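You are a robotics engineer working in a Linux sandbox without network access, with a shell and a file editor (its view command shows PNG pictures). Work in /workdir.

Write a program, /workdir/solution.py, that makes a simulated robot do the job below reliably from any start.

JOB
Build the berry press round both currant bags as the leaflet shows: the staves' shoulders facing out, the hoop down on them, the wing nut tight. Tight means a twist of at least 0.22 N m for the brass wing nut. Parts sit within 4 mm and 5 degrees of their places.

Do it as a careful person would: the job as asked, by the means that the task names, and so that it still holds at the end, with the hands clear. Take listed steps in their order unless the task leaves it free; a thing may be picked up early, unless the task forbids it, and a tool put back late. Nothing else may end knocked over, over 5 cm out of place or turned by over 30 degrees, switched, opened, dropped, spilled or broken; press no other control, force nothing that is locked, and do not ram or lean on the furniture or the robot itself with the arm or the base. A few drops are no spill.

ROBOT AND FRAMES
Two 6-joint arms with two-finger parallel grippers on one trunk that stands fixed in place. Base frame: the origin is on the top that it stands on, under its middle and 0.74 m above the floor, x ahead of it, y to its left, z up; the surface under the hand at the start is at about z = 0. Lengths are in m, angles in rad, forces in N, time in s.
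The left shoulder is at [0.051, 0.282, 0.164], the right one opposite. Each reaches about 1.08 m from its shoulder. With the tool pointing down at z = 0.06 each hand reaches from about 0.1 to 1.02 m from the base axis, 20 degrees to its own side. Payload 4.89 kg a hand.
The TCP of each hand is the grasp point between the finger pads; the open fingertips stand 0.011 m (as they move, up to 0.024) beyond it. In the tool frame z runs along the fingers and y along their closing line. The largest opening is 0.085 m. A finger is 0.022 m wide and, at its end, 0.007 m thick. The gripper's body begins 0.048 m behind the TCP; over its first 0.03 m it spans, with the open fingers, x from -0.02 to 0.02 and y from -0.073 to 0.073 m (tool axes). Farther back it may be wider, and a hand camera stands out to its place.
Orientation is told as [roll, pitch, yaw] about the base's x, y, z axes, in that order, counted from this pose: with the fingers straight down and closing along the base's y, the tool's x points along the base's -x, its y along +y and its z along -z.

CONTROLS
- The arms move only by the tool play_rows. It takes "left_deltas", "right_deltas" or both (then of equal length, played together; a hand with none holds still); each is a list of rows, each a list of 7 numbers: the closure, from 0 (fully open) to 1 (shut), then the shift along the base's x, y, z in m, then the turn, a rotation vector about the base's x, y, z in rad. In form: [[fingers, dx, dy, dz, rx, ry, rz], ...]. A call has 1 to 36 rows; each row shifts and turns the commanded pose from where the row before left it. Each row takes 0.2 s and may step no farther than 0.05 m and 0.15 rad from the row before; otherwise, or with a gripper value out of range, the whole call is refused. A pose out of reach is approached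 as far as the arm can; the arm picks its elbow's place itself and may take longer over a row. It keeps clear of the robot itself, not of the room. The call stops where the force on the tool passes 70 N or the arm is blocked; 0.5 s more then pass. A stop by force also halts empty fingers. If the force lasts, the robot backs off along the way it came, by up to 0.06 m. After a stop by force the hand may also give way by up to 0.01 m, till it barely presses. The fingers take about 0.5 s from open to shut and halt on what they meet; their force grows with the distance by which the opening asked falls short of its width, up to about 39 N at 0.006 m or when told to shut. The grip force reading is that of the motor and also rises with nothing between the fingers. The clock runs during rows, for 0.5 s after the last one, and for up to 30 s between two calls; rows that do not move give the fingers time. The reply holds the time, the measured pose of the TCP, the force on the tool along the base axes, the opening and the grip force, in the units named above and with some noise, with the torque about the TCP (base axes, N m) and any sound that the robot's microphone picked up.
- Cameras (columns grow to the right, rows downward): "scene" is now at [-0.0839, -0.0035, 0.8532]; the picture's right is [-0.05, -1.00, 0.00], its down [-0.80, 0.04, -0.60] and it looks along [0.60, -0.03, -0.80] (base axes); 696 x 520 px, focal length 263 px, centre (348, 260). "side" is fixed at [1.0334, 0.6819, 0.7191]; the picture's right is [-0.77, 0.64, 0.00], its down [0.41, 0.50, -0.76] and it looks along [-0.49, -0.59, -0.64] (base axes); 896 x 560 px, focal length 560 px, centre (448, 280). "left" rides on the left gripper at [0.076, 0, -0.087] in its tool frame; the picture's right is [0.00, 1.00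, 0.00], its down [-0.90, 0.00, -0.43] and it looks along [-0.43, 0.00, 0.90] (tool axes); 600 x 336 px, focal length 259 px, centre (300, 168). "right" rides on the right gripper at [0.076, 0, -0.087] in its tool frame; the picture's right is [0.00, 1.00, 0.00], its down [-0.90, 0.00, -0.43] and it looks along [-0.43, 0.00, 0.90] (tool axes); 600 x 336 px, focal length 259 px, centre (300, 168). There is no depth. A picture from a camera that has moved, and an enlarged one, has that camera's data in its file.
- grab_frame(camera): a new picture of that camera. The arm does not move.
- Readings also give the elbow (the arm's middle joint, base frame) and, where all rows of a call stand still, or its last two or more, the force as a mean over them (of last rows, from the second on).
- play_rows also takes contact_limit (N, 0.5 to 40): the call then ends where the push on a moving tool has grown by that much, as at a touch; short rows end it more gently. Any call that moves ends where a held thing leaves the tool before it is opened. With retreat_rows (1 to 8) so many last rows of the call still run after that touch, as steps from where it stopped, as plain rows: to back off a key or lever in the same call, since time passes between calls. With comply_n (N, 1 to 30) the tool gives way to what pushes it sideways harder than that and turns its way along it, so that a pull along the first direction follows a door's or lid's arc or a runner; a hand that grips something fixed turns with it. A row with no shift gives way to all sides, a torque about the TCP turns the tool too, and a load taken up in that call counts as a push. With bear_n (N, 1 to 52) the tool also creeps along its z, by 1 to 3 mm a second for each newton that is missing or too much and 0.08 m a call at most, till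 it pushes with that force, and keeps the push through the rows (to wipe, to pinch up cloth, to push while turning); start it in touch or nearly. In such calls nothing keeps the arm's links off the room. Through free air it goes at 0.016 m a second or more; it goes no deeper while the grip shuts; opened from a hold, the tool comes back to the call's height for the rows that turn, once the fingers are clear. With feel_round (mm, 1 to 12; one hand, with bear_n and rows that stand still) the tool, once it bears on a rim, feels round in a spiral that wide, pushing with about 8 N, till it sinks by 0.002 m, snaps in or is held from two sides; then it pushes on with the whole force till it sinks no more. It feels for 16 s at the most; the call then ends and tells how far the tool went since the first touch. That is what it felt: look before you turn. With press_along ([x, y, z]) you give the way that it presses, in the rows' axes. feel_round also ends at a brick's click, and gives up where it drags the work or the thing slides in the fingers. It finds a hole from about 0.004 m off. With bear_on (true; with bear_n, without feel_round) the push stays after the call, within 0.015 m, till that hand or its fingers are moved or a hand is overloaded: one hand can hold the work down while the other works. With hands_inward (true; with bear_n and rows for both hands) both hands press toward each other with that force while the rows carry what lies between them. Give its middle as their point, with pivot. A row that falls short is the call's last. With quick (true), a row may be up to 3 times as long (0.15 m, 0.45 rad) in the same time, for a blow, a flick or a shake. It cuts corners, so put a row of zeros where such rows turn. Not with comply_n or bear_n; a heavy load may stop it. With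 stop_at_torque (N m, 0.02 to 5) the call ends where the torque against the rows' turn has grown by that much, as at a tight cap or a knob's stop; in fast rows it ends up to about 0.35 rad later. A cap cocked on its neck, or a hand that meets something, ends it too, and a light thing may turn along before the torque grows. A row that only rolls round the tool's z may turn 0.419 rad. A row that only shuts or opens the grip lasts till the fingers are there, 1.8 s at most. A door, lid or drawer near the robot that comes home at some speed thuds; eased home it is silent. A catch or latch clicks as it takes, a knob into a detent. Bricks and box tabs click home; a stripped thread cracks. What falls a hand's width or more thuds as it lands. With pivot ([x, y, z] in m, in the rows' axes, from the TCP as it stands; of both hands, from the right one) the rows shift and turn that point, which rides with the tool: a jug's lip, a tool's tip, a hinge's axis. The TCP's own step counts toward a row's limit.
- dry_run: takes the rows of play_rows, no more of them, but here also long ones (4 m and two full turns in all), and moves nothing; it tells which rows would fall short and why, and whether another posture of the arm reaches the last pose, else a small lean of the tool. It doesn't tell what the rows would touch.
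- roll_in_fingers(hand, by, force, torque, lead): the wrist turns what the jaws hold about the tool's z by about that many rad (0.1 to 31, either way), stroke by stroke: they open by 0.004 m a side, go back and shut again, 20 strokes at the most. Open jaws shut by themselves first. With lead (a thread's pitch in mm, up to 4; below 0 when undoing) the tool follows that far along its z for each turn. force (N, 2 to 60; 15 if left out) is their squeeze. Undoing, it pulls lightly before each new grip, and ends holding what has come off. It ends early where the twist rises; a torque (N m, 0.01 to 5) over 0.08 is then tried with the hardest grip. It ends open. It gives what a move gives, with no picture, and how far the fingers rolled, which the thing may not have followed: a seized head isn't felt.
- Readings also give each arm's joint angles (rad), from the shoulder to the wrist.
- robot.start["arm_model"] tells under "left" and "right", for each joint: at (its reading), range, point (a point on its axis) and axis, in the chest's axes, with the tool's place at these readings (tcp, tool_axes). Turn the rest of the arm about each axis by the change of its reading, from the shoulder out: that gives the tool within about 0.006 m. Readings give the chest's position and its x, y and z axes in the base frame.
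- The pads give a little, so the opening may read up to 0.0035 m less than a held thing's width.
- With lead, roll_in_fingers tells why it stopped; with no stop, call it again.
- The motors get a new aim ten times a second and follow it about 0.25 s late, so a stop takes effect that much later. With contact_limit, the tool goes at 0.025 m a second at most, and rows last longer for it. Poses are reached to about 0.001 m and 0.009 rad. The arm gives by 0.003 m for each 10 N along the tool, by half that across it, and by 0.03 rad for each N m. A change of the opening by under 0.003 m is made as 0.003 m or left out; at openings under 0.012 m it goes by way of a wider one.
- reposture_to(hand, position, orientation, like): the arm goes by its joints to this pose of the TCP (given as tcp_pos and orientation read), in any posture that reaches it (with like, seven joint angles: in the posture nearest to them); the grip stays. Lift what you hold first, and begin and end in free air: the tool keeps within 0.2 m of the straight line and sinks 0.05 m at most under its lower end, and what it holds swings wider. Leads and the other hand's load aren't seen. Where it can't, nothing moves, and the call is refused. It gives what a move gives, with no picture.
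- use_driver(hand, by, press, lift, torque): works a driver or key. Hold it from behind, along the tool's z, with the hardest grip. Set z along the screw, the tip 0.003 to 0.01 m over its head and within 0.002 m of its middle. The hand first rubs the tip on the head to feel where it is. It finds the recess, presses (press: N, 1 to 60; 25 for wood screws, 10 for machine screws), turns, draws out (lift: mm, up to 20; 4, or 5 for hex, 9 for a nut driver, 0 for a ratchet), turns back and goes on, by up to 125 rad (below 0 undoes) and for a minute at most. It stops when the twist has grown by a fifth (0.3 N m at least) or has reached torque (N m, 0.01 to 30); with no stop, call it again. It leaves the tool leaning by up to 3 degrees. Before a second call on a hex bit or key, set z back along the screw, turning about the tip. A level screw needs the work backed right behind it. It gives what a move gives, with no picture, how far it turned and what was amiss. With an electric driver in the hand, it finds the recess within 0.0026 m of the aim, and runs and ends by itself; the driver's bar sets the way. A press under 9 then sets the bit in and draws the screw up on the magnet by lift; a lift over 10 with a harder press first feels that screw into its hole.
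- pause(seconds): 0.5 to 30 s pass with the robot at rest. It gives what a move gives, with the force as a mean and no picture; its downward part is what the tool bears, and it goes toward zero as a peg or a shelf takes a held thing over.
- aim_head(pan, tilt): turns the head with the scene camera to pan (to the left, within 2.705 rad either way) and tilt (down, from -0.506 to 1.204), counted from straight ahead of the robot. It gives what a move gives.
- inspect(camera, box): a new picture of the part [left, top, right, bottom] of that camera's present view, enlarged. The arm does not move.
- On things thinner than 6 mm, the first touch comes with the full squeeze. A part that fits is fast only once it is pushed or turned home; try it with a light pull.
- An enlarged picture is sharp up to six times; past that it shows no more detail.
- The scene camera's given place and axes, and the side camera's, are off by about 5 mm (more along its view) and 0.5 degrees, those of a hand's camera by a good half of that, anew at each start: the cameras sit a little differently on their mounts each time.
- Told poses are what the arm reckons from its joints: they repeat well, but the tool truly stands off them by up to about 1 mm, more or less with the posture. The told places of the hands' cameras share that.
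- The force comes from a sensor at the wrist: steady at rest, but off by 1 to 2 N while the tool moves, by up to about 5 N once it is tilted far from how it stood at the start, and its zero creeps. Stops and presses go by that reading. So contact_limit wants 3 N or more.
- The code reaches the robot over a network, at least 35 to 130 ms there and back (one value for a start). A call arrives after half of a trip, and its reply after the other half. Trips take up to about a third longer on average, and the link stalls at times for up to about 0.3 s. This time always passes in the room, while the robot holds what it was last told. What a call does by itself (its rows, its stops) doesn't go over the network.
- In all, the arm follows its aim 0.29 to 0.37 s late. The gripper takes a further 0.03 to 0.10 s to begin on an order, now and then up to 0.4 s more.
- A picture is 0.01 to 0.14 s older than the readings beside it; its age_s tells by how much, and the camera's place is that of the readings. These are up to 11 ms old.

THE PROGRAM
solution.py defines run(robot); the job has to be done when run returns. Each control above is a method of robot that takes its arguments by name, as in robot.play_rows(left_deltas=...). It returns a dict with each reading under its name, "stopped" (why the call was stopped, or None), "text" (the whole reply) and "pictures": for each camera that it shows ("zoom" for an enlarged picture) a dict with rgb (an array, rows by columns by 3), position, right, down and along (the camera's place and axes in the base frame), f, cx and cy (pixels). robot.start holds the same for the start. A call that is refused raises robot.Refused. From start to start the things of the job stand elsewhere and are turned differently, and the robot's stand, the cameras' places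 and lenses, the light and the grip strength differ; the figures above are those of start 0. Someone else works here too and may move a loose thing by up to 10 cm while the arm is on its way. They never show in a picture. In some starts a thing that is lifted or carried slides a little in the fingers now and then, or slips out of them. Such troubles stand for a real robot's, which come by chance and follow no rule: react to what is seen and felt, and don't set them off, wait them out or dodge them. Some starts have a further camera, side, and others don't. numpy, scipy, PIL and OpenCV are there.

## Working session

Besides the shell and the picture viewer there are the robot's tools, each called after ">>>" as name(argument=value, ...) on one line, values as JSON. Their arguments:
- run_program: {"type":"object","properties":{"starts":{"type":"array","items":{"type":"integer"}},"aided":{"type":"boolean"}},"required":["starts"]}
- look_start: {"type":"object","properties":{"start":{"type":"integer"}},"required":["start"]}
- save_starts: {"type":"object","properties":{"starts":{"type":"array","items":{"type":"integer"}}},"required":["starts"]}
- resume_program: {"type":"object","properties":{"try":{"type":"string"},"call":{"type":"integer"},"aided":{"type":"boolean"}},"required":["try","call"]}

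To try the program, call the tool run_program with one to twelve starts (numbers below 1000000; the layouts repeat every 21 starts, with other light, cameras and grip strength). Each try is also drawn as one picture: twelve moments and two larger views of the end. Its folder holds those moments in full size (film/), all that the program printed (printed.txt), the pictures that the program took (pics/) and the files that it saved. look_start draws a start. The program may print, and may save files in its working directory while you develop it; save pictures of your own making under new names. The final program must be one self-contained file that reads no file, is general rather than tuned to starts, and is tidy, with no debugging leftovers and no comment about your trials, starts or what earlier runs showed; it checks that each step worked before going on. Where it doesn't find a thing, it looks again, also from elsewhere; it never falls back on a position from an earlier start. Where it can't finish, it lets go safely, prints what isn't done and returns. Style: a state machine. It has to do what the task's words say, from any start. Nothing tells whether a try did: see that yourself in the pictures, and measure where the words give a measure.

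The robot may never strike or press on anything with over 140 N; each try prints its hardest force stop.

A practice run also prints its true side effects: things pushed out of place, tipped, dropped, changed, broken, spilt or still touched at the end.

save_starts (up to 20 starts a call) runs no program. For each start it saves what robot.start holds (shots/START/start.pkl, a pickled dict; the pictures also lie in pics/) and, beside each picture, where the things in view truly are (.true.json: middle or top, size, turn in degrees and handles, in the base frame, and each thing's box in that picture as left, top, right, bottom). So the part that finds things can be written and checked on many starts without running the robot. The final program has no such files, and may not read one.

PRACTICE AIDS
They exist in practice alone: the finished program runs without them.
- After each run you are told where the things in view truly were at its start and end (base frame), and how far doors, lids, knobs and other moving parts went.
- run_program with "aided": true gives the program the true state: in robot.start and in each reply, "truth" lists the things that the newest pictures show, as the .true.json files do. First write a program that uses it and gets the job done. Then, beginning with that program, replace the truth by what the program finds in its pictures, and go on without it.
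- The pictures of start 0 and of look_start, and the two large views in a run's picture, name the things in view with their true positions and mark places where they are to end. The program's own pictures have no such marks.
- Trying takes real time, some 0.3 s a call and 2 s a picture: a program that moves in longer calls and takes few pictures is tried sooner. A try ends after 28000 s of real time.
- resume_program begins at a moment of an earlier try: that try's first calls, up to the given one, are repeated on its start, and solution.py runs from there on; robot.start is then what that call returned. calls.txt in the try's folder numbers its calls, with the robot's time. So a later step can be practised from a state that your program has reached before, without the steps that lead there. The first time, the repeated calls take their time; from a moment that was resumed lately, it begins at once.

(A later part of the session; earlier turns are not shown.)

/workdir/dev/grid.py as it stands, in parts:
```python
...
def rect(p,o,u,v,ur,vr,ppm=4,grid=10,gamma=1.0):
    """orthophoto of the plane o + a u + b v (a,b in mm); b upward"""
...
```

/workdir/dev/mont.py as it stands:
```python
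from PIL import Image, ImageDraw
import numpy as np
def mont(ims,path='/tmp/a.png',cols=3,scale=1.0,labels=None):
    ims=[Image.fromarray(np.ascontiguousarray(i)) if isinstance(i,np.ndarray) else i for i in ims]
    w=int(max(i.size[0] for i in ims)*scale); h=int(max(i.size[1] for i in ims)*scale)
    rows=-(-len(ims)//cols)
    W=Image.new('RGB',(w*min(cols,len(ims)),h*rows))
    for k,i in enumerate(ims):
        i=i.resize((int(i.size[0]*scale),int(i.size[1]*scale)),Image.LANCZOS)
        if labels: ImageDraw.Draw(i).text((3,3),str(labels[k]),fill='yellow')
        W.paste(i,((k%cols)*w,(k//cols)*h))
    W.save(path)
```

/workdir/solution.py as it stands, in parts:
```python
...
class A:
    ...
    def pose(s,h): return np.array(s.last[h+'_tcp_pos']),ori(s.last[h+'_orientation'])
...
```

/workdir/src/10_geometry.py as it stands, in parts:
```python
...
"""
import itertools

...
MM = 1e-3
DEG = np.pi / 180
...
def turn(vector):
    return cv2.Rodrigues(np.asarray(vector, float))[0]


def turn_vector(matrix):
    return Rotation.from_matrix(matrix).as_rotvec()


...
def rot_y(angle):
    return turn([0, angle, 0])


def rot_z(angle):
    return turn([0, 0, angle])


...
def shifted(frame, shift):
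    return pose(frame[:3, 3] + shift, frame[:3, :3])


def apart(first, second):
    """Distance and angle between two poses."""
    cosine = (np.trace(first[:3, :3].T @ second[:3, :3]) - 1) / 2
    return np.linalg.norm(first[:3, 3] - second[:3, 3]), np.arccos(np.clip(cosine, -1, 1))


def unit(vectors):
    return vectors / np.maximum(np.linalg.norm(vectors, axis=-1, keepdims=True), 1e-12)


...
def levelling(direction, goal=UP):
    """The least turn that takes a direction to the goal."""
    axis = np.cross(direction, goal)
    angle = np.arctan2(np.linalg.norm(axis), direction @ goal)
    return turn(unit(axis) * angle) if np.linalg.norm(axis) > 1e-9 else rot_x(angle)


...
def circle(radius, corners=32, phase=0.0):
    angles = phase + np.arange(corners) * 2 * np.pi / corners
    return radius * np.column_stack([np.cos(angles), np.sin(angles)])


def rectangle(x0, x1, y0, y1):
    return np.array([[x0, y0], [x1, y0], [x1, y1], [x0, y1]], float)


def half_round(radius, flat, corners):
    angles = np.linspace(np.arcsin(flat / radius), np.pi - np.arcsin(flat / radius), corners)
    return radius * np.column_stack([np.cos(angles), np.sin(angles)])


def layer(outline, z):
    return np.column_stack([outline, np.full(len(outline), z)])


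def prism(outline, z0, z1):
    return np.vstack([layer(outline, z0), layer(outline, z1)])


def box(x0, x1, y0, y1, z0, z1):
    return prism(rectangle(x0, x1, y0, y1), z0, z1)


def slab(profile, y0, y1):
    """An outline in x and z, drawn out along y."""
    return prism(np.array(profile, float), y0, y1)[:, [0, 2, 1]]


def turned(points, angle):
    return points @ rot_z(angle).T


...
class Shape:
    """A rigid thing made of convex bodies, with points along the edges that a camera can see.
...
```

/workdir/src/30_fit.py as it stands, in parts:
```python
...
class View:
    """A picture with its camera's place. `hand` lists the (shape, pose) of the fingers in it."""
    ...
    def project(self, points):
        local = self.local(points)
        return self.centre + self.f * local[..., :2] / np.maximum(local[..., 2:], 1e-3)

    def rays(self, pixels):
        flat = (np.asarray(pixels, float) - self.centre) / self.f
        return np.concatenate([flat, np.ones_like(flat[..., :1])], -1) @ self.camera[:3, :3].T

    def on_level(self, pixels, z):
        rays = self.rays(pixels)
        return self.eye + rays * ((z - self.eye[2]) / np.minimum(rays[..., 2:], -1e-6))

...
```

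View /tmp/a.png

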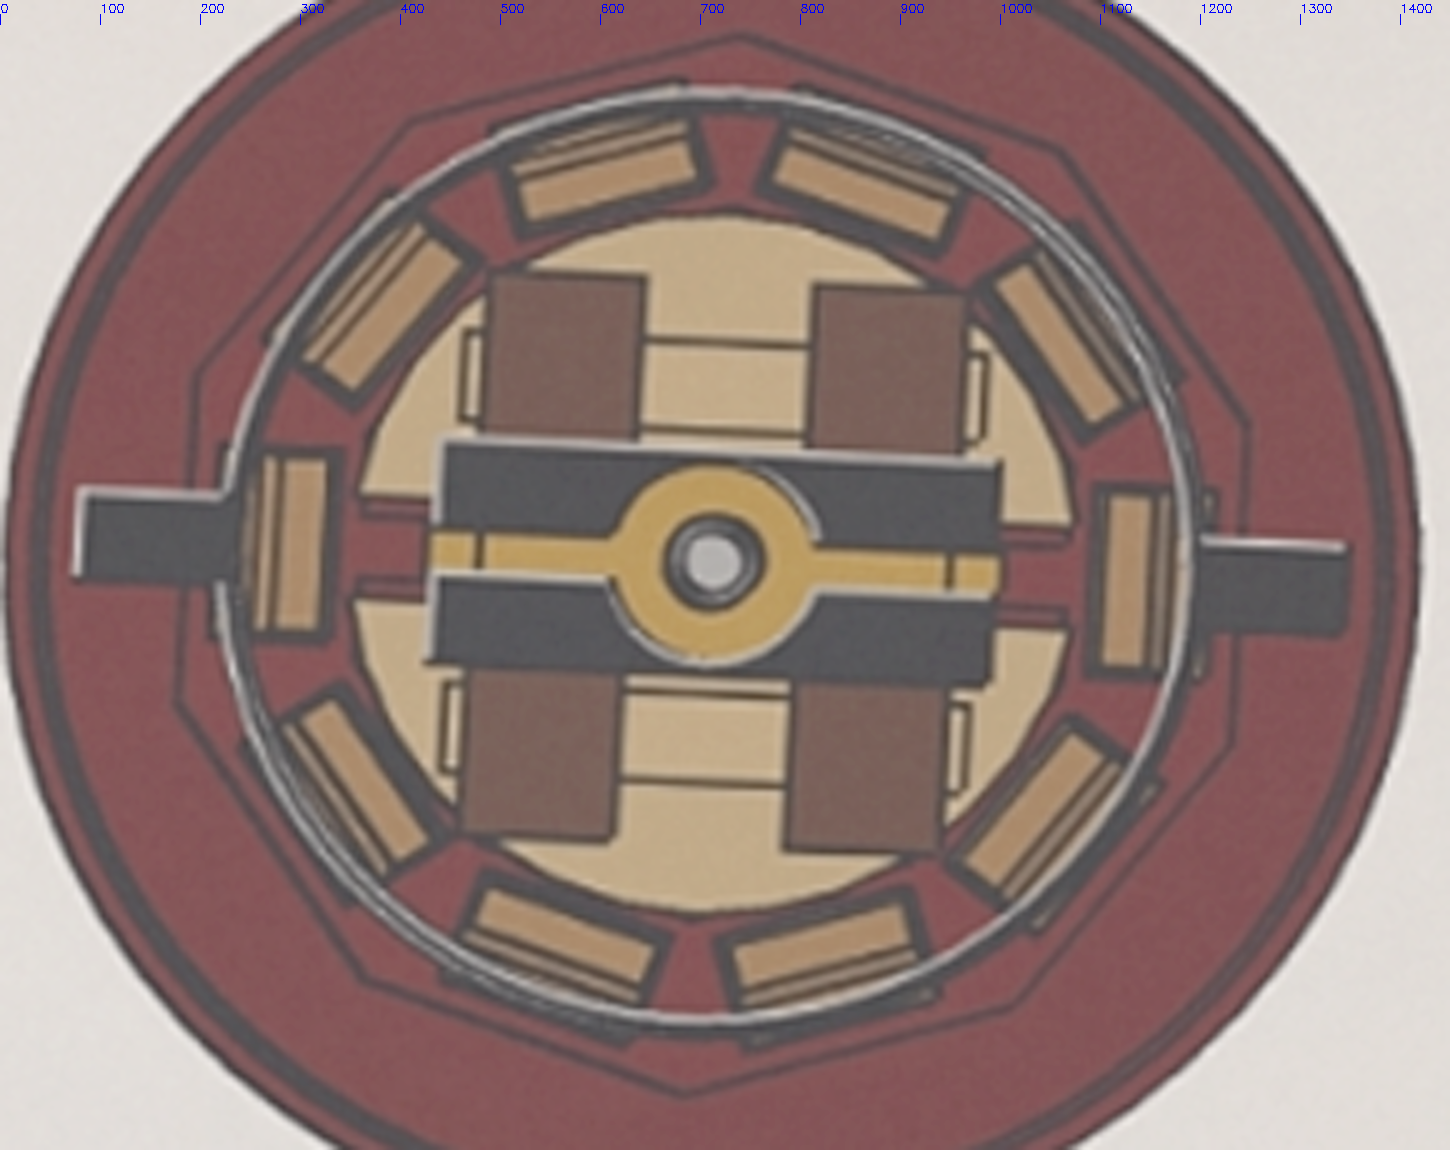

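```bash
cd /workdir
cat > build.sh <<'E'
#!/bin/sh
cd /workdir && cat src/*.py > solution.py && python -m py_compile solution.py && wc -l solution.py
E
chmod +x build.sh
cat > src/20_parts.py <<'E'


# ---------------------------------------------------------------- the parts (mm, each on its own foot)

def decagon(apothem):
    return circle(apothem / np.cos(18 * DEG), 10, 18 * DEG)


def ring(inner, outer, z0, z1, pieces):
    ends = [(circle(inner, pieces)[[k - 1, k]], circle(outer, pieces)[[k - 1, k]]) for k in range(pieces)]
    return [prism(np.vstack(pair), z0, z1) for pair in ends]


SPINDLE = np.vstack([prism(circle(7, 16), 41, 195), layer(circle(5, 16), 197)])
SPOUT = box(-12, 12, -128, -107, 28, 40.4)
BASE = Shape(
    [SPINDLE],
    rims=[layer(circle(108, 64), 40.4), layer(circle(104, 64), 40.4), layer(decagon(80.4), 46.4), layer(decagon(53.9), 46.4),
          *(turned(layer(rectangle(57.7, 76.2, -15.2, 15.2), 46.4), k * 36 * DEG) for k in range(10))],
    plain=[prism(circle(108), 0, 40.4), prism(decagon(80.4), 31, 46.4), SPOUT], skin=12)
RIB_AND_SPOUT = Shape([box(-53, 53, -5, 5, 31, 41), SPOUT], plain=[SPINDLE], skin=12)

STAVE = Shape([np.vstack([layer(rectangle(-7, 7, -13, 13), 0), box(-9, 9, -15, 15, 2, 74)]),
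               np.vstack([box(-9, 3, -15, 15, 74, 91), layer(rectangle(-7.3, 0.2, -14, 14), 96)])], spacing=2)
BAG = Shape([np.vstack([layer(half_round(47, 11.3, 15), 0), prism(half_round(51.3, 7.5, 15), 8, 60),
                        layer(half_round(49.5, 8.3, 15), 70)])], skin=4)
BOARD = Shape([prism(half_round(55.8, 8, 15), 0, 12), box(-40, 40, 21, 35, 12, 28)])
BLOCK = Shape([box(-45, 45, -12, 12, 0, 24)])
PLATE = Shape([box(-42.7, 42.7, -17.8, 17.8, 0, 6), prism(circle(16, 20), 6, 18)], rims=[layer(circle(7.5, 16), 18)], spacing=2)
WING = slab([(13, 3.5), (30.2, 6.8), (43.6, 16.8), (43.6, 27.4), (36.4, 32), (13, 20.6)], -3.2, 3.2)
NUT = Shape([prism(circle(16, 20), 0, 22), WING, turned(WING, np.pi)], rims=[layer(circle(7.3, 16), 22)], spacing=2)
EAR = box(74.5, 96.4, -7, 7, 1.2, 14.8)
HOOP = Shape([*ring(72.3, 75.3, 0, 16, 32), EAR, turned(EAR, np.pi)], spacing=4)


# ---------------------------------------------------------------- the hand (mm, in the tool's frame)

WIDEST = 85.3 * MM


def fingertip(width):
    """How far the fingertips stand beyond the TCP at an opening (m)."""
    return np.sqrt(0.0571 ** 2 - (width / 2 - 0.0049) ** 2) - 0.032


@functools.lru_cache(maxsize=None)
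def fingers(width_mm):
    gap, tip = width_mm / 2, fingertip(width_mm * MM) / MM
    elbow = [(58 + width_mm / 6, -62 - width_mm / 4), (58 + width_mm / 6, -76 - width_mm / 4)]
    across = [(11, [(gap, tip), (gap + 7, tip), (gap + 7, tip - 37.5), (gap, tip - 37.5)]),
              (7.5, [(gap + 7, tip - 6.5), (gap + 14, tip - 6.5), (gap + 14, tip - 40), (gap + 7, tip - 40)]),
              (14, [(gap + 3, tip - 37), (gap + 32, tip - 37), *elbow, (gap + 3, tip - 52)]),
              (19.5, [(gap + 2, tip - 38), (gap + 14, tip - 38), (20, -84), (6, -84)])]
    bodies = [slab(profile, -half, half)[:, [1, 0, 2]] for half, profile in across]
    return Shape([*bodies, *(body * [1, -1, 1] for body in bodies)], spacing=50, skin=4)


PALM = Shape([np.vstack([layer(rectangle(-20, 20, -22, 22), -48), box(-33, 33, -43, 43, -101, -78)]),
              prism(circle(40, 12), -165, -101), box(-57, -30, -20, 20, -123, -82),
              box(64, 99, -14, 14, -117, -81), box(30, 90, -14, 14, -140, -108)], spacing=50, skin=9)
LENS = np.array([0.076, 0.0, -0.087])
SIGHT = unit(np.array([-0.431, 0.0, 0.902]))
E
sed -i 's/^import itertools$/import functools\nimport itertools/' src/10_geometry.py
cat > /tmp/t.py <<'E'
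import time; t=time.time()
exec(open('/workdir/dev/lib.py').read())
print(time.time()-t)
for n in 'BASE STAVE BAG BOARD BLOCK PLATE NUT HOOP PALM'.split(): s=globals()[n]; print(n,len(s.points),len(s.skin))
t=time.time(); print(len(fingers(20).skin),time.time()-t, fingertip(0.085),fingertip(0.04),fingertip(0.012))
for k in range(20):
    s=pickle.load(open(f'/workdir/shots/{k}/start.pkl','rb'))
    print(k,s['chest position'],s['left_tcp_pos'],s['right_tcp_pos'],s['left_orientation'],s['left_elbow'],s['pictures']['right']['f'], list(s['pictures']))
print(s.keys()); print(s['arm_model']['right'])
E
python /tmp/t.py
```

```text
1.0044732093811035
BASE 2250 960
STAVE 398 1135
BAG 962 1510
BOARD 479 1650
BLOCK 224 1090
PLATE 512 1063
NUT 502 840
HOOP 592 2244
PALM 77 820
2548 0.03978776931762695 0.010972665730671162 0.023067231635519866 0.025089403570189794
0 [-0.0001, -0.0001, 0.1639] [0.499, 0.2563, 0.3334] [0.5089, -0.2359, 0.3699] [0.0, 0.0, 0.0] [0.0168, 0.416, 0.5871] 259.3 ['scene', 'right', 'left', 'side']
1 [-0.0001, 0.0002, 0.1639] [0.6023, 0.2649, 0.3089] [0.518, -0.2156, 0.3675] [0.0, 0.0, -0.002] [0.1168, 0.411, 0.5851] 259.3 ['scene', 'right', 'left', 'side']
2 [0.0002, 0.0002, 0.164] [0.3822, 0.2811, 0.2651] [0.5429, -0.1432, 0.3195] [0.0, 0.0, 0.0] [-0.1051, 0.416, 0.5559] 259.3 ['scene', 'right', 'left', 'side']
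3 [-0.0, 0.0, 0.1639] [0.4065, 0.3868, 0.3465] [0.5609, -0.0099, 0.3243] [0.0, 0.0, 0.0] [-0.0999, 0.363, 0.5541] 259.3 ['scene', 'right', 'left', 'side']
4 [-0.0001, -0.0, 0.164] [0.5858, 0.2309, 0.3646] [0.568, -0.2398, 0.3586] [0.0, 0.0, 0.0] [0.1101, 0.4079, 0.586] 259.3 ['scene', 'right', 'left', 'side']
5 [-0.0001, 0.0001, 0.1639] [0.587, 0.5276, 0.3691] [0.5586, -0.0501, 0.351] [0.0, 0.0, 0.0] [0.09, 0.427, 0.5881] 259.3 ['scene', 'right', 'left', 'side']
6 [-0.0, 0.0, 0.1639] [0.5253, 0.1947, 0.3373] [0.6171, -0.4478, 0.3487] [0.0, 0.0, -0.002] [0.0662, 0.4121, 0.5889] 259.3 ['scene', 'right', 'left', 'side']
7 [0.0002, -0.0, 0.164] [0.2832, 0.2659, 0.268] [0.5519, -0.1027, 0.3386] [0.0, 0.0, 0.0] [-0.196, 0.4349, 0.5031] 259.3 ['scene', 'right', 'left', 'side']
8 [-0.0, -0.0, 0.1641] [0.6316, 0.2974, 0.3279] [0.449, -0.1549, 0.2771] [0.0, 0.0, 0.0] [0.137, 0.4148, 0.5821] 259.3 ['scene', 'right', 'left', 'side']
9 [0.0001, -0.0001, 0.164] [0.53, 0.1848, 0.3255] [0.4681, -0.3096, 0.2795] [0.002, 0.0, 0.0] [0.0751, 0.4099, 0.5891] 259.3 ['scene', 'right', 'left', 'side']
10 [0.0002, -0.0, 0.1641] [0.6091, 0.2332, 0.2969] [0.5035, -0.2475, 0.277] [0.0, 0.0, 0.0] [0.1341, 0.4059, 0.5818] 259.3 ['scene', 'right', 'left', 'side']
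11 [0.0, 0.0002, 0.1642] [0.5376, 0.1607, 0.3674] [0.6104, -0.2885, 0.3525] [-0.002, -0.002, 0.0] [0.0919, 0.4049, 0.588] 259.3 ['scene', 'right', 'left', 'side']
12 [-0.0001, -0.0, 0.1639] [0.5078, 0.2384, 0.3214] [0.5171, -0.2185, 0.3437] [0.0, 0.0, 0.0] [0.033, 0.4162, 0.5879] 259.3 ['scene', 'right', 'left', 'side']
13 [0.0, -0.0001, 0.164] [0.5708, 0.3551, 0.3097] [0.5557, -0.0786, 0.3627] [0.0, -0.002, 0.0] [0.0682, 0.4138, 0.5891] 259.3 ['scene', 'right', 'left', 'side']
14 [-0.0, -0.0001, 0.164] [0.5013, 0.2517, 0.3452] [0.5401, -0.1513, 0.2771] [0.0, 0.0, 0.0] [0.0209, 0.416, 0.587] 259.3 ['scene', 'right', 'left', 'side']
15 [-0.0001, -0.0, 0.1639] [0.646, 0.412, 0.316] [0.5465, -0.1266, 0.3266] [0.002, 0.0, -0.002] [0.139, 0.43, 0.5821] 259.3 ['scene', 'right', 'left', 'side']
16 [-0.0, 0.0001, 0.1641] [0.5226, 0.2042, 0.3402] [0.6203, -0.2507, 0.3361] [0.0, 0.0, 0.0] [0.059, 0.413, 0.5892] 259.3 ['scene', 'right', 'left', 'side']
17 [0.0001, -0.0, 0.1641] [0.6351, 0.1352, 0.2722] [0.6539, -0.2823, 0.2719] [-0.002, 0.0, 0.002] [0.1931, 0.3791, 0.566] 259.3 ['scene', 'right', 'left', 'side']
18 [0.0, -0.0002, 0.164] [0.6241, 0.2582, 0.2778] [0.5286, -0.1874, 0.3693] [0.0, 0.0, 0.0] [0.144, 0.409, 0.5808] 259.3 ['scene', 'right', 'left', 'side']
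19 [0.0002, -0.0001, 0.164] [0.4163, 0.2285, 0.2437] [0.6533, -0.2821, 0.2715] [0.0, 0.0, 0.0] [-0.04, 0.4288, 0.5772] 259.3 ['scene', 'right', 'left', 'side']
dict_keys(['stopped', 'text', 'clock', 'left_tcp_pos', 'left_orientation', 'left_force', 'left_wrist_torque', 'left_grip_width', 'left_gripper_force', 'left_joint angles', 'left_elbow', 'right_tcp_pos', 'right_orientation', 'right_force', 'right_wrist_torque', 'right_grip_width', 'right_gripper_force', 'right_joint angles', 'right_elbow', 'chest position', 'chest axes', 'head pan, tilt', 'pictures', 'arm_model'])
{'at': [0.00646, 0.25552, 0.0, 1.47341, 1.72788, 1.57115, 0.00681], 'range': [[-2.96706, 2.96706], [-1.65806, 1.95477], [0.0, 0.0], [0.03491, 2.86234], [-1.15192, 4.76475], [-2.96706, 2.96706], [-3.05433, 3.05433]], 'point': [[0.06, -0.42, 0.0], [0.0591, -0.282, 0.0], [0.0591, -0.282, 0.0], [0.1673, -0.4123, 0.4112], [0.5545, -0.4098, 0.3496], [0.5536, -0.2828, 0.3496], [0.6535, -0.2822, 0.2495]], 'axis': [[0.0, 0.0, 1.0], [-0.0064, 1.0, 0.0], [0.0, 0.0, 0.0], [-0.0064, 1.0, 0.0], [0.0064, -1.0, 0.0], [-1.0, -0.0064, 0.001], [-0.001, -0.0003, -1.0]], 'slides': [False, False, False, False, False, False, False], 'tcp': [0.6534, -0.2822, 0.1074], 'tool_axes': [[-1.0, 0.0003, 0.001], [0.0003, 1.0, -0.0003], [-0.001, -0.0003, -1.0]]}
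```

```bash
cd /workdir; cat > src/40_arm.py <<'E'


# ---------------------------------------------------------------- the arms

DOWN = np.diag([-1.0, 1.0, -1.0])
ROLL_LIMIT = 2.98


def wrist_of(side, tcp, along):
    """The wrist's place from the shoulder, the axes of the arm's plane, and the line of zero roll."""
    wrist = tcp - 0.242 * along - [0.06, 0.42 * side, 0.164]
    swing = np.arctan2(wrist[..., 1], wrist[..., 0])
    swing = swing + side * np.arcsin(np.minimum(0.134 / np.linalg.norm(wrist[..., :2], axis=-1), 1))
    out = np.stack([np.cos(swing), np.sin(swing), 0 * swing], -1)
    across = np.cross(UP, out)
    return wrist, out, across, unit(np.cross(along, across))


def roll_of(side, frames):
    along, back = frames[..., :3, 2], -frames[..., :3, 0]
    zero = wrist_of(side, frames[..., :3, 3], along)[3]
    return np.arctan2((np.cross(zero, along) * back).sum(-1), (zero * back).sum(-1))


def rolled(side, tcp, along, roll):
    zero = wrist_of(side, tcp, along)[3]
    x_axis = -np.cos(roll) * zero - np.sin(roll) * np.cross(zero, along)
    return pose(tcp, np.column_stack([x_axis, np.cross(along, x_axis), along]))


def posture(side, frames):
    """Whether the arm reaches each of the tool's poses, and points along its links there."""
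    along = frames[:, :3, 2]
    wrist, out, across, zero = wrist_of(side, frames[:, :3, 3], along)
    knuckle = wrist - 0.1 * zero
    ahead, high = (knuckle * out).sum(1), knuckle[:, 2]
    bend = np.arccos(np.clip((ahead ** 2 + high ** 2 - 0.425 ** 2 - 0.392 ** 2) / (2 * 0.425 * 0.392), -1, 1))
    lean = np.arctan2(ahead, high) - np.arctan2(0.392 * np.sin(bend), 0.425 + 0.392 * np.cos(bend))
    pitch = lean + bend - np.arctan2(-zero[:, 2], (zero * out).sum(1))
    reaches = (bend > 0.4) & (bend < 2.6) & (np.abs(lean) < 1.5) & (pitch > -0.3) & (pitch < 3.4)
    reaches &= (np.abs((along * across).sum(1)) < 0.88) & (np.abs(roll_of(side, frames)) < ROLL_LIMIT)
    elbow = 0.425 * (np.sin(lean)[:, None] * out + np.cos(lean)[:, None] * UP)
    offset = -side * 0.134 * across
    links = [np.linspace(0.3 * elbow + offset, elbow + offset, 5), np.linspace(elbow, knuckle - offset, 7),
             np.linspace(knuckle - offset, knuckle, 3)[1:], np.linspace(knuckle, wrist, 3)[1:], [wrist + 0.06 * along]]
    return reaches, np.concatenate(links).transpose(1, 0, 2) + [0.06, 0.42 * side, 0.164]


def glide(side, start, end, speed=0.22, spin=0.65):
    """One pose a row from `start` to `end`, eased at both ends. Long turns keep the roll in range."""
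    length, angle = apart(start, end)
    rolls = roll_of(side, np.array([start, end]))
    by_roll = angle > 0.5 or abs(rolls[1] - rolls[0]) > np.pi
    if by_roll:
        angle = max(angle, abs(rolls[1] - rolls[0]))
    cruise = max(length / speed, angle / spin) / 0.2
    while True:
        count = int(np.ceil(cruise)) + 2
        pace = np.minimum(np.minimum(np.arange(count), np.arange(count)[::-1]) + 0.8, 2.2)
        poses = []
        for share in np.cumsum(pace) / pace.sum():
            tcp = start[:3, 3] + share * (end[:3, 3] - start[:3, 3])
            if by_roll:
                along = unit(start[:3, 2] + share * (end[:3, 2] - start[:3, 2]))
                poses.append(rolled(side, tcp, along, rolls[0] + share * (rolls[1] - rolls[0])))
            else:
                poses.append(pose(tcp, turn(share * turn_vector(end[:3, :3] @ start[:3, :3].T)) @ start[:3, :3]))
        if all(apart(a, b)[1] < 0.148 for a, b in zip([start, *poses], poses)):
            return poses
        cruise *= 1.1


def looking(eye, target, swing=0.0):
    """The tool's pose that sets its camera at `eye`, aimed at `target`, with the fingers toward `swing`."""
    axes = levelling(-UP, unit(np.subtract(target, eye))) @ rot_z(swing) @ rot_y(np.arctan2(-SIGHT[0], SIGHT[2])) @ DOWN
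    return pose(eye - axes @ LENS, axes)


class Arm:
    """One arm with its gripper and its camera."""

    def __init__(self, robot, name):
        self.robot, self.name, self.side = robot, name, 1 if name == "left" else -1
        self.closure, self.mount = 0.0, np.eye(4)
        self.read(robot.start)
        self.aim = self.pose

    def read(self, reply):
        axes = Rotation.from_euler("xyz", reply[self.name + "_orientation"]).as_matrix() @ DOWN
        self.pose = pose(reply[self.name + "_tcp_pos"], axes)
        self.force = np.array(reply[self.name + "_force"])
        self.torque = np.array(reply[self.name + "_wrist_torque"])
        self.width = reply[self.name + "_grip_width"]
        self.squeeze = reply[self.name + "_gripper_force"]
        self.reply = reply

    def follow(self, poses, **options):
        """Plays one row for each pose. Gives the reason if the robot stopped early."""
        rows = [[self.closure, *(b[:3, 3] - a[:3, 3]).tolist(), *turn_vector(b[:3, :3] @ a[:3, :3].T).tolist()]
                for a, b in zip([self.aim, *poses], poses)]
        for first in range(0, len(rows), 36):
            self.read(self.robot.play_rows(**{self.name + "_deltas": rows[first:first + 36]}, **options))
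            if self.reply["stopped"]:
                self.aim = self.pose
                return self.reply["stopped"]
        self.aim = poses[-1]
        return None

    def move(self, end, speed=0.22, **options):
        return self.follow([*glide(self.side, self.aim, end, speed), end], **options)

    def set_width(self, width):
        self.closure = float(np.clip(1 - width / WIDEST, 0, 1))
        self.follow([self.aim] * 3)

    def hand(self):
        return [(fingers(round(min(self.width, WIDEST) / MM)), self.pose)]

    def picture(self, window=None):
        """The camera's whole picture, or an enlarged window (left, top, right, bottom) of it."""
        if window is None:
            return self.robot.grab_frame(camera=self.name)["pictures"][self.name]
        return self.robot.inspect(camera=self.name, box=[int(v) for v in window])["pictures"]["zoom"]

    def view(self, window=None):
        return View(self.picture(window), self.mount, self.hand())
E
cat > dev/collect.py <<'E'


import pickle
def run(robot):
    arms = {n: Arm(robot, n) for n in ("left", "right")}
    out = {"start": robot.start}
    for a in arms.values():
        a.move(shifted(a.aim, [0, 0, 0.42 - a.aim[2, 3]]))
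    park = lambda a: a.move(pose([0.38, 0.62 * a.side, 0.44], DOWN))
    park(arms["left"])
    for a in (arms["right"], arms["left"]):
        s = a.side
        rec = out[a.name] = dict(survey=[], base=[])
        for ex, ey, tx, ty in ((0.48, 0.33, 0.49, 0.33), (0.30, 0.33, 0.48, 0.33), (0.48, 0.56, 0.49, 0.38), (0.66, 0.33, 0.50, 0.33), (0.48, 0.10, 0.49, 0.26)):
            p = looking(np.array([ex, s * ey, 0.52]), [tx, s * ty, 0.02])
            print(a.move(p), posture(s, p[None])[0], np.round(a.pose[:3, 3] - p[:3, 3], 4), a.reply[a.name + "_joint angles"], roll_of(s, p))
            rec["survey"].append(dict(pose=a.pose, whole=a.picture(), tiles=[a.picture((u, v, u + 300, v + 168)) for v in (0, 168) for u in (0, 300)]))
        v = View(rec["survey"][-1]["whole"])
        c = v.rgb.astype(float)
        red = (c[..., 0] > 1.9 * c[..., 1]) & (c[..., 0] > 1.6 * c[..., 2]) & (c[..., 0] > 50)
        pts = v.on_level(np.argwhere(red)[:, ::-1], 0.04)
        pts = pts[(np.abs(pts[:, 1]) < 0.25) & (np.abs(pts[:, 0] - 0.48) < 0.2)]
        m = np.median(pts, 0)
        print("base", m, len(pts))
        for dx, dy, swing in ((0, 0, 0), (-0.13, 0, 0), (0, 0.14 * s, -1.5 * s), (0.13, 0, -2.6 * s), (0, -0.12 * s, 1.4 * s), (0.1, 0.1 * s, 0)):
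            p = looking(m + [dx, dy, 0.36], m + [0, 0, 0.02], swing)
            print(a.move(p), posture(s, p[None])[0], np.round(a.pose[:3, 3] - p[:3, 3], 4), a.reply[a.name + "_joint angles"], roll_of(s, p))
            rec["base"].append(dict(pose=a.pose, zoom=a.picture((120, 67, 480, 269))))
        a.move(shifted(a.aim, [0, 0, 0.1]))
        park(a)
    pickle.dump(out, open("survey.pkl", "wb"))
    print("clock", a.reply["clock"])
E
cat src/*.py dev/collect.py > solution.py
```

```text
(no output)
```

>>> run_program(starts=[1])

```text
start 1: the program ran to its end; ended at 99 s after 91 calls; force stops 0; side effects: none; picture: runs/007_start1/film.png
truly, at the start (base frame, m): red press base middle [0.451, -0.058, 0.099], turned 89.0 degrees; oak press stave middle [0.526, -0.476, 0.056], turned -51.0 degrees; oak press stave middle [0.641, -0.378, 0.056], turned -16.0 degrees; oak press stave middle [0.402, -0.355, 0.056], turned -180.0 degrees; oak press stave middle [0.402, -0.299, 0.056], turned -180.0 degrees; oak press stave middle [0.342, -0.315, 0.048], turned 109.0 degrees; oak press stave middle [0.6, -0.581, 0.009], turned 59.0 degrees; oak press stave middle [0.641, -0.447, 0.056], turned -120.0 degrees; oak press stave middle [0.467, -0.355, 0.056], turned 0.0 degrees; oak press stave middle [0.467, -0.299, 0.056], turned 0.0 degrees; oak press stave middle [0.345, -0.222, 0.048], turned 97.0 degrees; muslin currant bag middle [0.663, -0.198, 0.039], turned -5.0 degrees; half-round press board middle [0.595, 0.391, 0.022], turned -168.0 degrees; dark press block middle [0.467, 0.384, 0.02], turned 87.0 degrees; muslin currant bag middle [0.513, -0.333, 0.043], turned -87.0 degrees; half-round press board middle [0.648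, 0.128, 0.021], turned 111.0 degrees
truly, at the end (base frame, m): red press base middle [0.451, -0.058, 0.099], turned 89.0 degrees; oak press stave middle [0.526, -0.476, 0.056], turned -51.0 degrees; oak press stave middle [0.641, -0.378, 0.056], turned -16.0 degrees; oak press stave middle [0.402, -0.355, 0.056], turned -180.0 degrees; oak press stave middle [0.402, -0.299, 0.056], turned -180.0 degrees; oak press stave middle [0.342, -0.315, 0.048], turned 109.0 degrees; oak press stave middle [0.6, -0.581, 0.009], turned 59.0 degrees; oak press stave middle [0.641, -0.447, 0.056], turned -120.0 degrees; oak press stave middle [0.467, -0.355, 0.056], turned 0.0 degrees; oak press stave middle [0.467, -0.299, 0.056], turned 0.0 degrees; oak press stave middle [0.345, -0.222, 0.048], turned 97.0 degrees; muslin currant bag middle [0.663, -0.198, 0.039], turned -5.0 degrees; half-round press board middle [0.597, 0.391, 0.022], turned -168.0 degrees; dark press block middle [0.469, 0.383, 0.02], turned 88.0 degrees; muslin currant bag middle [0.513, -0.333, 0.043], turned -87.0 degrees; half-round press board middle [0.651, 0.127, 0.021], turned 110.0 degrees
 0.07301283814551651
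None [ True] [ 0.0003  0.0002 -0.0004] [-0.136, -0.379, 0.0, 1.646, 1.166, 1.583, -0.134] 0.13512758220521887
None [ True] [ 0.0001  0.0003 -0.0002] [-0.541, 0.237, 0.0, 1.084, 0.78, 1.522, -0.632] 0.6344449217744168
None [False] [-0.0159 -0.0189 -0.0003] [-0.096, 0.918, 0.0, 0.024, 0.222, 1.604, -0.091] 0.042247314290662585
None [ True] [-0.0159 -0.0199  0.0003] [0.337, 0.34, 0.0, 0.946, 0.824, 1.684, 0.415] -0.46203410729397637
base [ 0.40236172 -0.06774531  0.04      ] 6757
None [ True] [-0.0162 -0.0196  0.0001] [0.38, 0.14, 0.0, 1.527, 1.292, 1.395, 0.333] -0.3715130726865419
None [ True] [-0.0157 -0.02    0.0005] [0.545, -0.204, 0.0, 1.848, 1.621, 1.518, 0.527] -0.5693300895310258
None [ True] [-0.0162 -0.0198 -0.0005] [0.349, -0.185, 0.0, 1.822, 1.58, 1.564, -1.176] 1.1007692392835902
None [ True] [-0.0169 -0.02   -0.0012] [0.555, 0.143, 0.0, 1.504, 1.503, 1.754, -2.087] 2.053627652562225
None [ True] [-0.0164 -0.0201 -0.0007] [0.555, -0.014, 0.0, 1.696, 1.689, 1.489, 1.948] -1.9635593236704199
None [ True] [-0.0159 -0.0202 -0.0005] [0.112, 0.314, 0.0, 1.36, 0.984, 1.234, -0.08] 0.03757098580454366
None [ True] [-0.0002  0.     -0.0001] [-0.079, 0.169, 0.0, 1.176, 0.918, 1.606, -0.072] -0.07301283814551651
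None [ True] [ 0.0003  0.0005 -0.0002] [-0.138, -0.375, 0.0, 1.642, 1.161, 1.583, -0.138] -0.13512758220521887
None [ True] [ 0.0007 -0.     -0.0002] [-0.541, 0.239, 0.0, 1.08, 0.78, 1.522, -0.63] -0.6344449217744168
stopped in row 8 (left hand): the arm was blocked (upper arm on something outside); the commanded pose is now the measured one [False] [-0.0216  0.03    0.0061] [-0.115, 0.794, 0.0, 0.248, 0.347, 1.606, -0.12] -0.042247314290662585
None [ True] [-0.0005  0.0004 -0.0005] [0.363, 0.443, 0.0, 0.803, 0.74, 1.682, 0.461] 0.46203410729397637
base [ 0.4417106  -0.06415871  0.04      ] 16558
None [ True] [0.0005 0.0007 0.0001] [0.562, 0.522, 0.0, 1.018, 1.152, 1.34, 0.517] 0.5168949979763574
None [ True] [ 0.0002  0.0007 -0.0001] [0.728, 0.199, 0.0, 1.438, 1.58, 1.515, 0.726] 0.7285418738736827
None [ True] [-0.0001  0.0008 -0.0011] [0.597, 0.173, 0.0, 1.47, 1.585, 1.599, -0.909] -0.9079050750268235
None [ True] [-0.001   0.0009 -0.0012] [0.707, 0.501, 0.0, 1.026, 1.395, 1.756, -1.922] -1.9221169810636412
None [ True] [-0.002  -0.0002 -0.0011] [0.7, 0.356, 0.0, 1.262, 1.625, 1.449, 2.114] 2.1107015139577503
None [ True] [-0.0019  0.0002 -0.0007] [0.328, 0.627, 0.0, 0.908, 0.881, 1.124, 0.11] 0.10962149147202925
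clock 98.7
```

View /workdir/runs/007_start1/film.png

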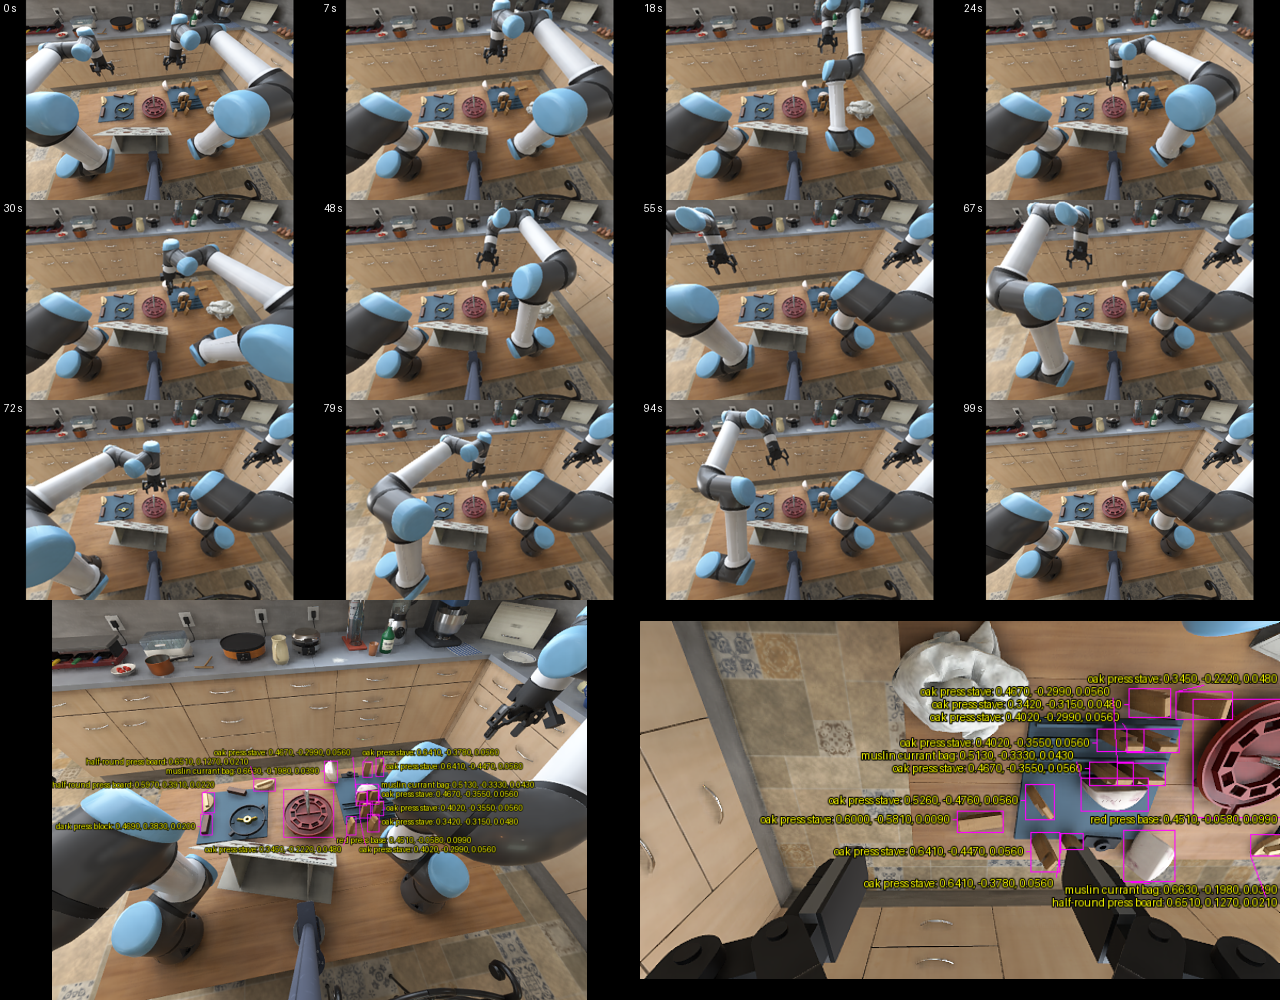

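```bash
cd /workdir
cat > /tmp/t.py <<'E'
exec(open('/workdir/dev/lib.py').read())
S=pickle.load(open('/workdir/runs/007_start1/survey.pkl','rb'))
r=S['right']['survey']
t=r[0]['tiles']; print([(x['f'],x['cx'],x['cy']) for x in t],r[0]['whole']['f'])
im=np.vstack([np.hstack([t[0]['rgb'],t[1]['rgb']]),np.hstack([t[2]['rgb'],t[3]['rgb']])])
t=S['left']['survey'][1]['tiles']
im2=np.vstack([np.hstack([t[0]['rgb'],t[1]['rgb']]),np.hstack([t[2]['rgb'],t[3]['rgb']])])
mont([im,im2],cols=1)
E
python /tmp/t.py
```

```text
[(518.6, 600.0, 336.0), (518.6, 0.0, 336.0), (518.6, 600.0, 0.0), (518.6, 0.0, 0.0)] 259.3
```

View /tmp/a.png

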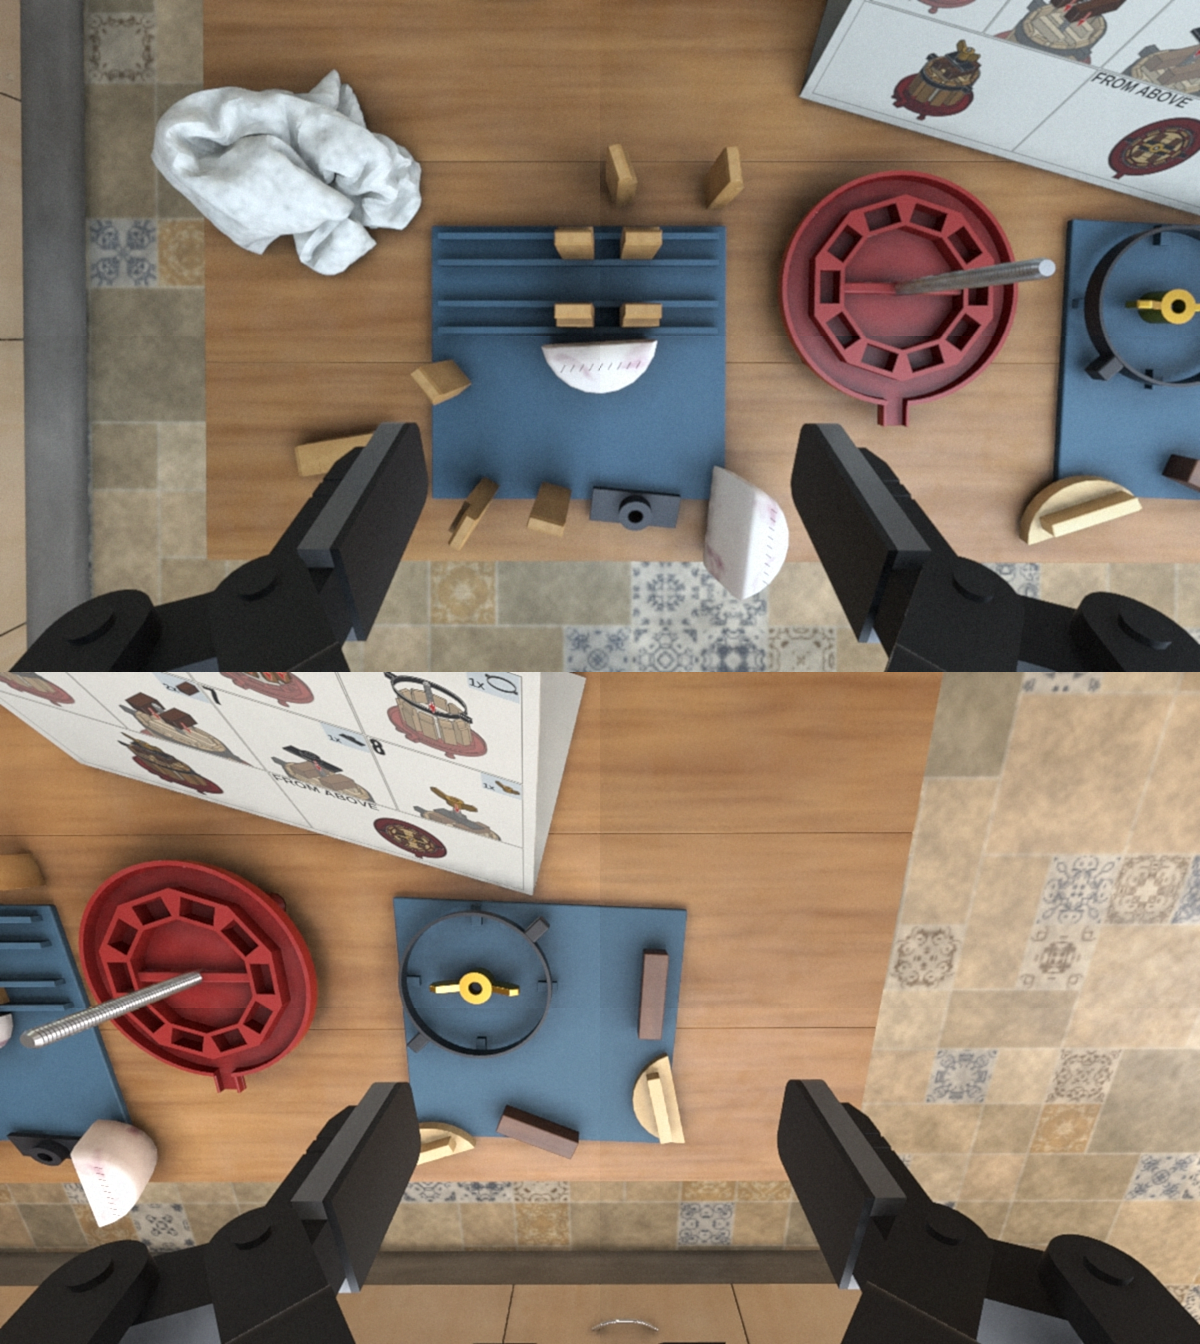

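```bash
cd /workdir; cat > /tmp/t.py <<'E'
exec(open('/workdir/dev/lib.py').read())
ims=[]
for k in range(20):
    s=pickle.load(open(f'/workdir/shots/{k}/start.pkl','rb')); p=s['pictures']['scene']
    v=View(p); c=v.project(np.array([0.24,0,0.15]))
    ims.append(cv2.getRectSubPix(p['rgb'],(280,170),(float(c[0]),float(c[1]))))
    if k<6: print(p['position'],p['along'],p['f'],s['head pan, tilt'])
mont(ims,cols=5,scale=1.1,labels=list(range(20)))
E
python /tmp/t.py
```

```text
[-0.0839 -0.0035  0.8532] [ 0.5997 -0.0273 -0.7997] 262.7 [-0.045, 0.927]
[-0.0853 -0.0116  0.8526] [ 0.5864 -0.091  -0.8049] 287.8 [-0.154, 0.935]
[-0.0851  0.002   0.8516] [ 0.5838  0.0157 -0.8117] 330.2 [0.026, 0.948]
[-0.0874  0.0114  0.85  ] [ 0.5583  0.0876 -0.825 ] 311.3 [0.155, 0.97]
[-0.0865 -0.0039  0.8501] [ 0.5666 -0.0297 -0.8235] 286.2 [-0.052, 0.967]
[-0.0873  0.0048  0.8492] [ 0.5552  0.0367 -0.8309] 277.3 [0.066, 0.981]
```

View /tmp/a.png

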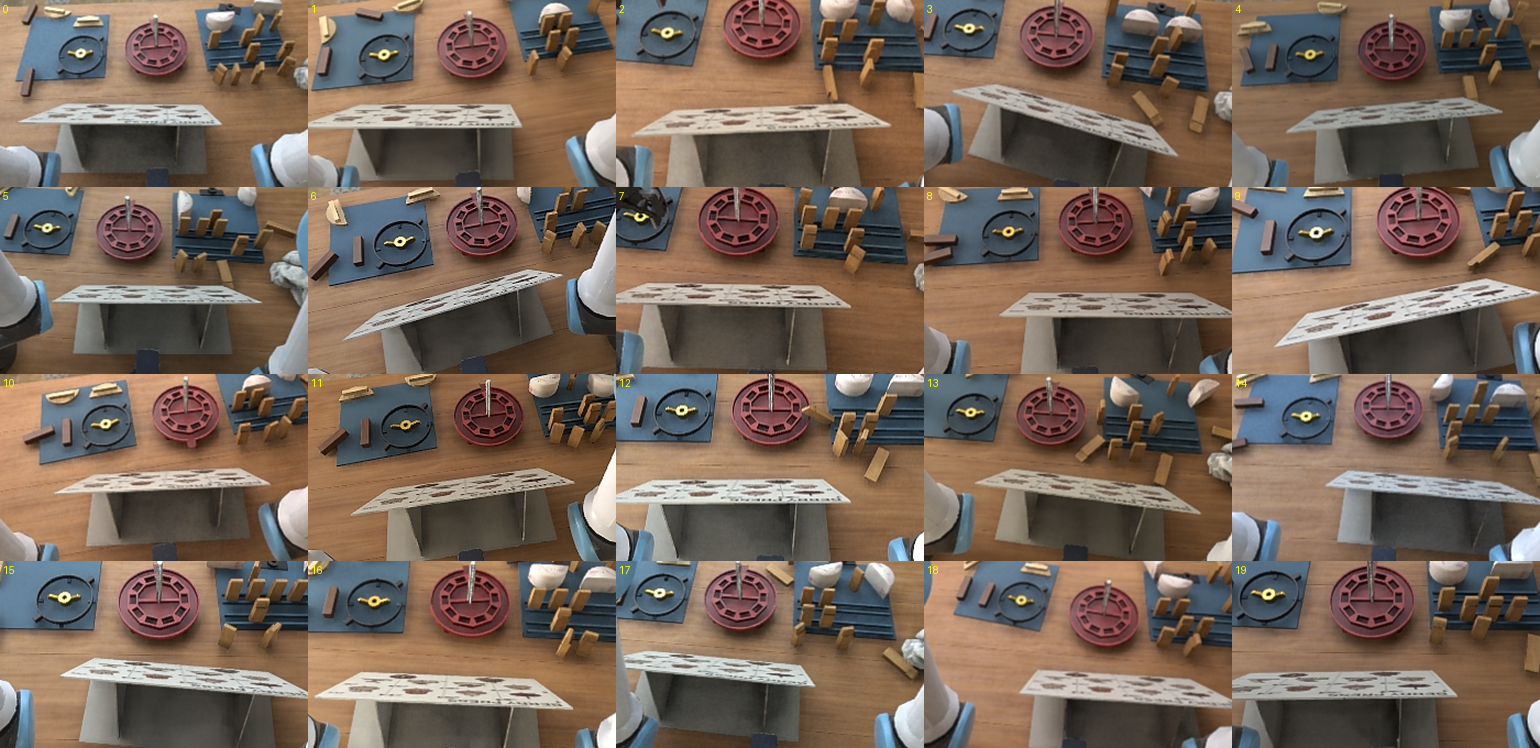

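```bash
cd /workdir; cat > /tmp/t.py <<'E'
exec(open('/workdir/dev/lib.py').read())
s=pickle.load(open(f'/workdir/shots/0/start.pkl','rb')); side=View(s['pictures']['side']); scene=View(s['pictures']['scene'])
print(side.on_level([[615,297],[672,260],[473,183]],0))
def tri(obs):
    A=0;b=0
    for v,p in obs:
        d=unit(v.rays(p)); M=np.eye(3)-np.outer(d,d); A=A+M; b=b+M@v.eye
    return np.linalg.solve(A,b)
print(tri([(side,[697,148]),(scene,[221,341])]))
print(scene.on_level([[246,326],[388,327],[254,389],[389,392]],0))
mont([cv2.resize(scene.rgb[300:410,200:430],None,fx=5,fy=5,interpolation=cv2.INTER_CUBIC),cv2.resize(side.rgb[80:310,460:710],None,fx=3,fy=3,interpolation=cv2.INTER_CUBIC)],cols=1)
S=pickle.load(open('/workdir/runs/007_start1/survey.pkl','rb'))
t=S['right']['survey'][0]['tiles']
p=dict(t[0]); p['rgb']=np.vstack([np.hstack([t[0]['rgb'],t[1]['rgb']]),np.hstack([t[2]['rgb'],t[3]['rgb']])]); v=View(p)
print(v.on_level([[432,227],[724,226],[432,497],[724,497]],0.008))
print(v.on_level([[438,234],[716,233],[438,261],[438,301],[438,328]],0.025))
t=S['left']['survey'][0]['tiles']
p=dict(t[0]); p['rgb']=np.vstack([np.hstack([t[0]['rgb'],t[1]['rgb']]),np.hstack([t[2]['rgb'],t[3]['rgb']])]); 
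cv2.imwrite('/tmp/b.png',rect(p,[0,0,0.008],[0,1,0],[-1,0,0],(80,460),(-680,-340),ppm=3,grid=20)[...,::-1])
E
python /tmp/t.py
```

```text
[[ 0.2745  0.2724  0.    ]
 [ 0.0899  0.2765 -0.    ]
 [ 0.2    -0.2203  0.    ]]
[0.1369 0.2745 0.2684]
[[ 0.2882  0.3263  0.    ]
 [ 0.2626 -0.1573  0.    ]
 [ 0.089   0.2661  0.    ]
 [ 0.0628 -0.1326  0.    ]]
[[ 0.3791 -0.4956  0.008 ]
 [ 0.3788 -0.2077  0.008 ]
 [ 0.6467 -0.4975  0.008 ]
 [ 0.6472 -0.2073  0.008 ]]
[[ 0.3891 -0.4845  0.025 ]
 [ 0.3888 -0.2193  0.025 ]
 [ 0.4148 -0.4846  0.025 ]
 [ 0.4529 -0.4849  0.025 ]
 [ 0.4787 -0.4851  0.025 ]]
```

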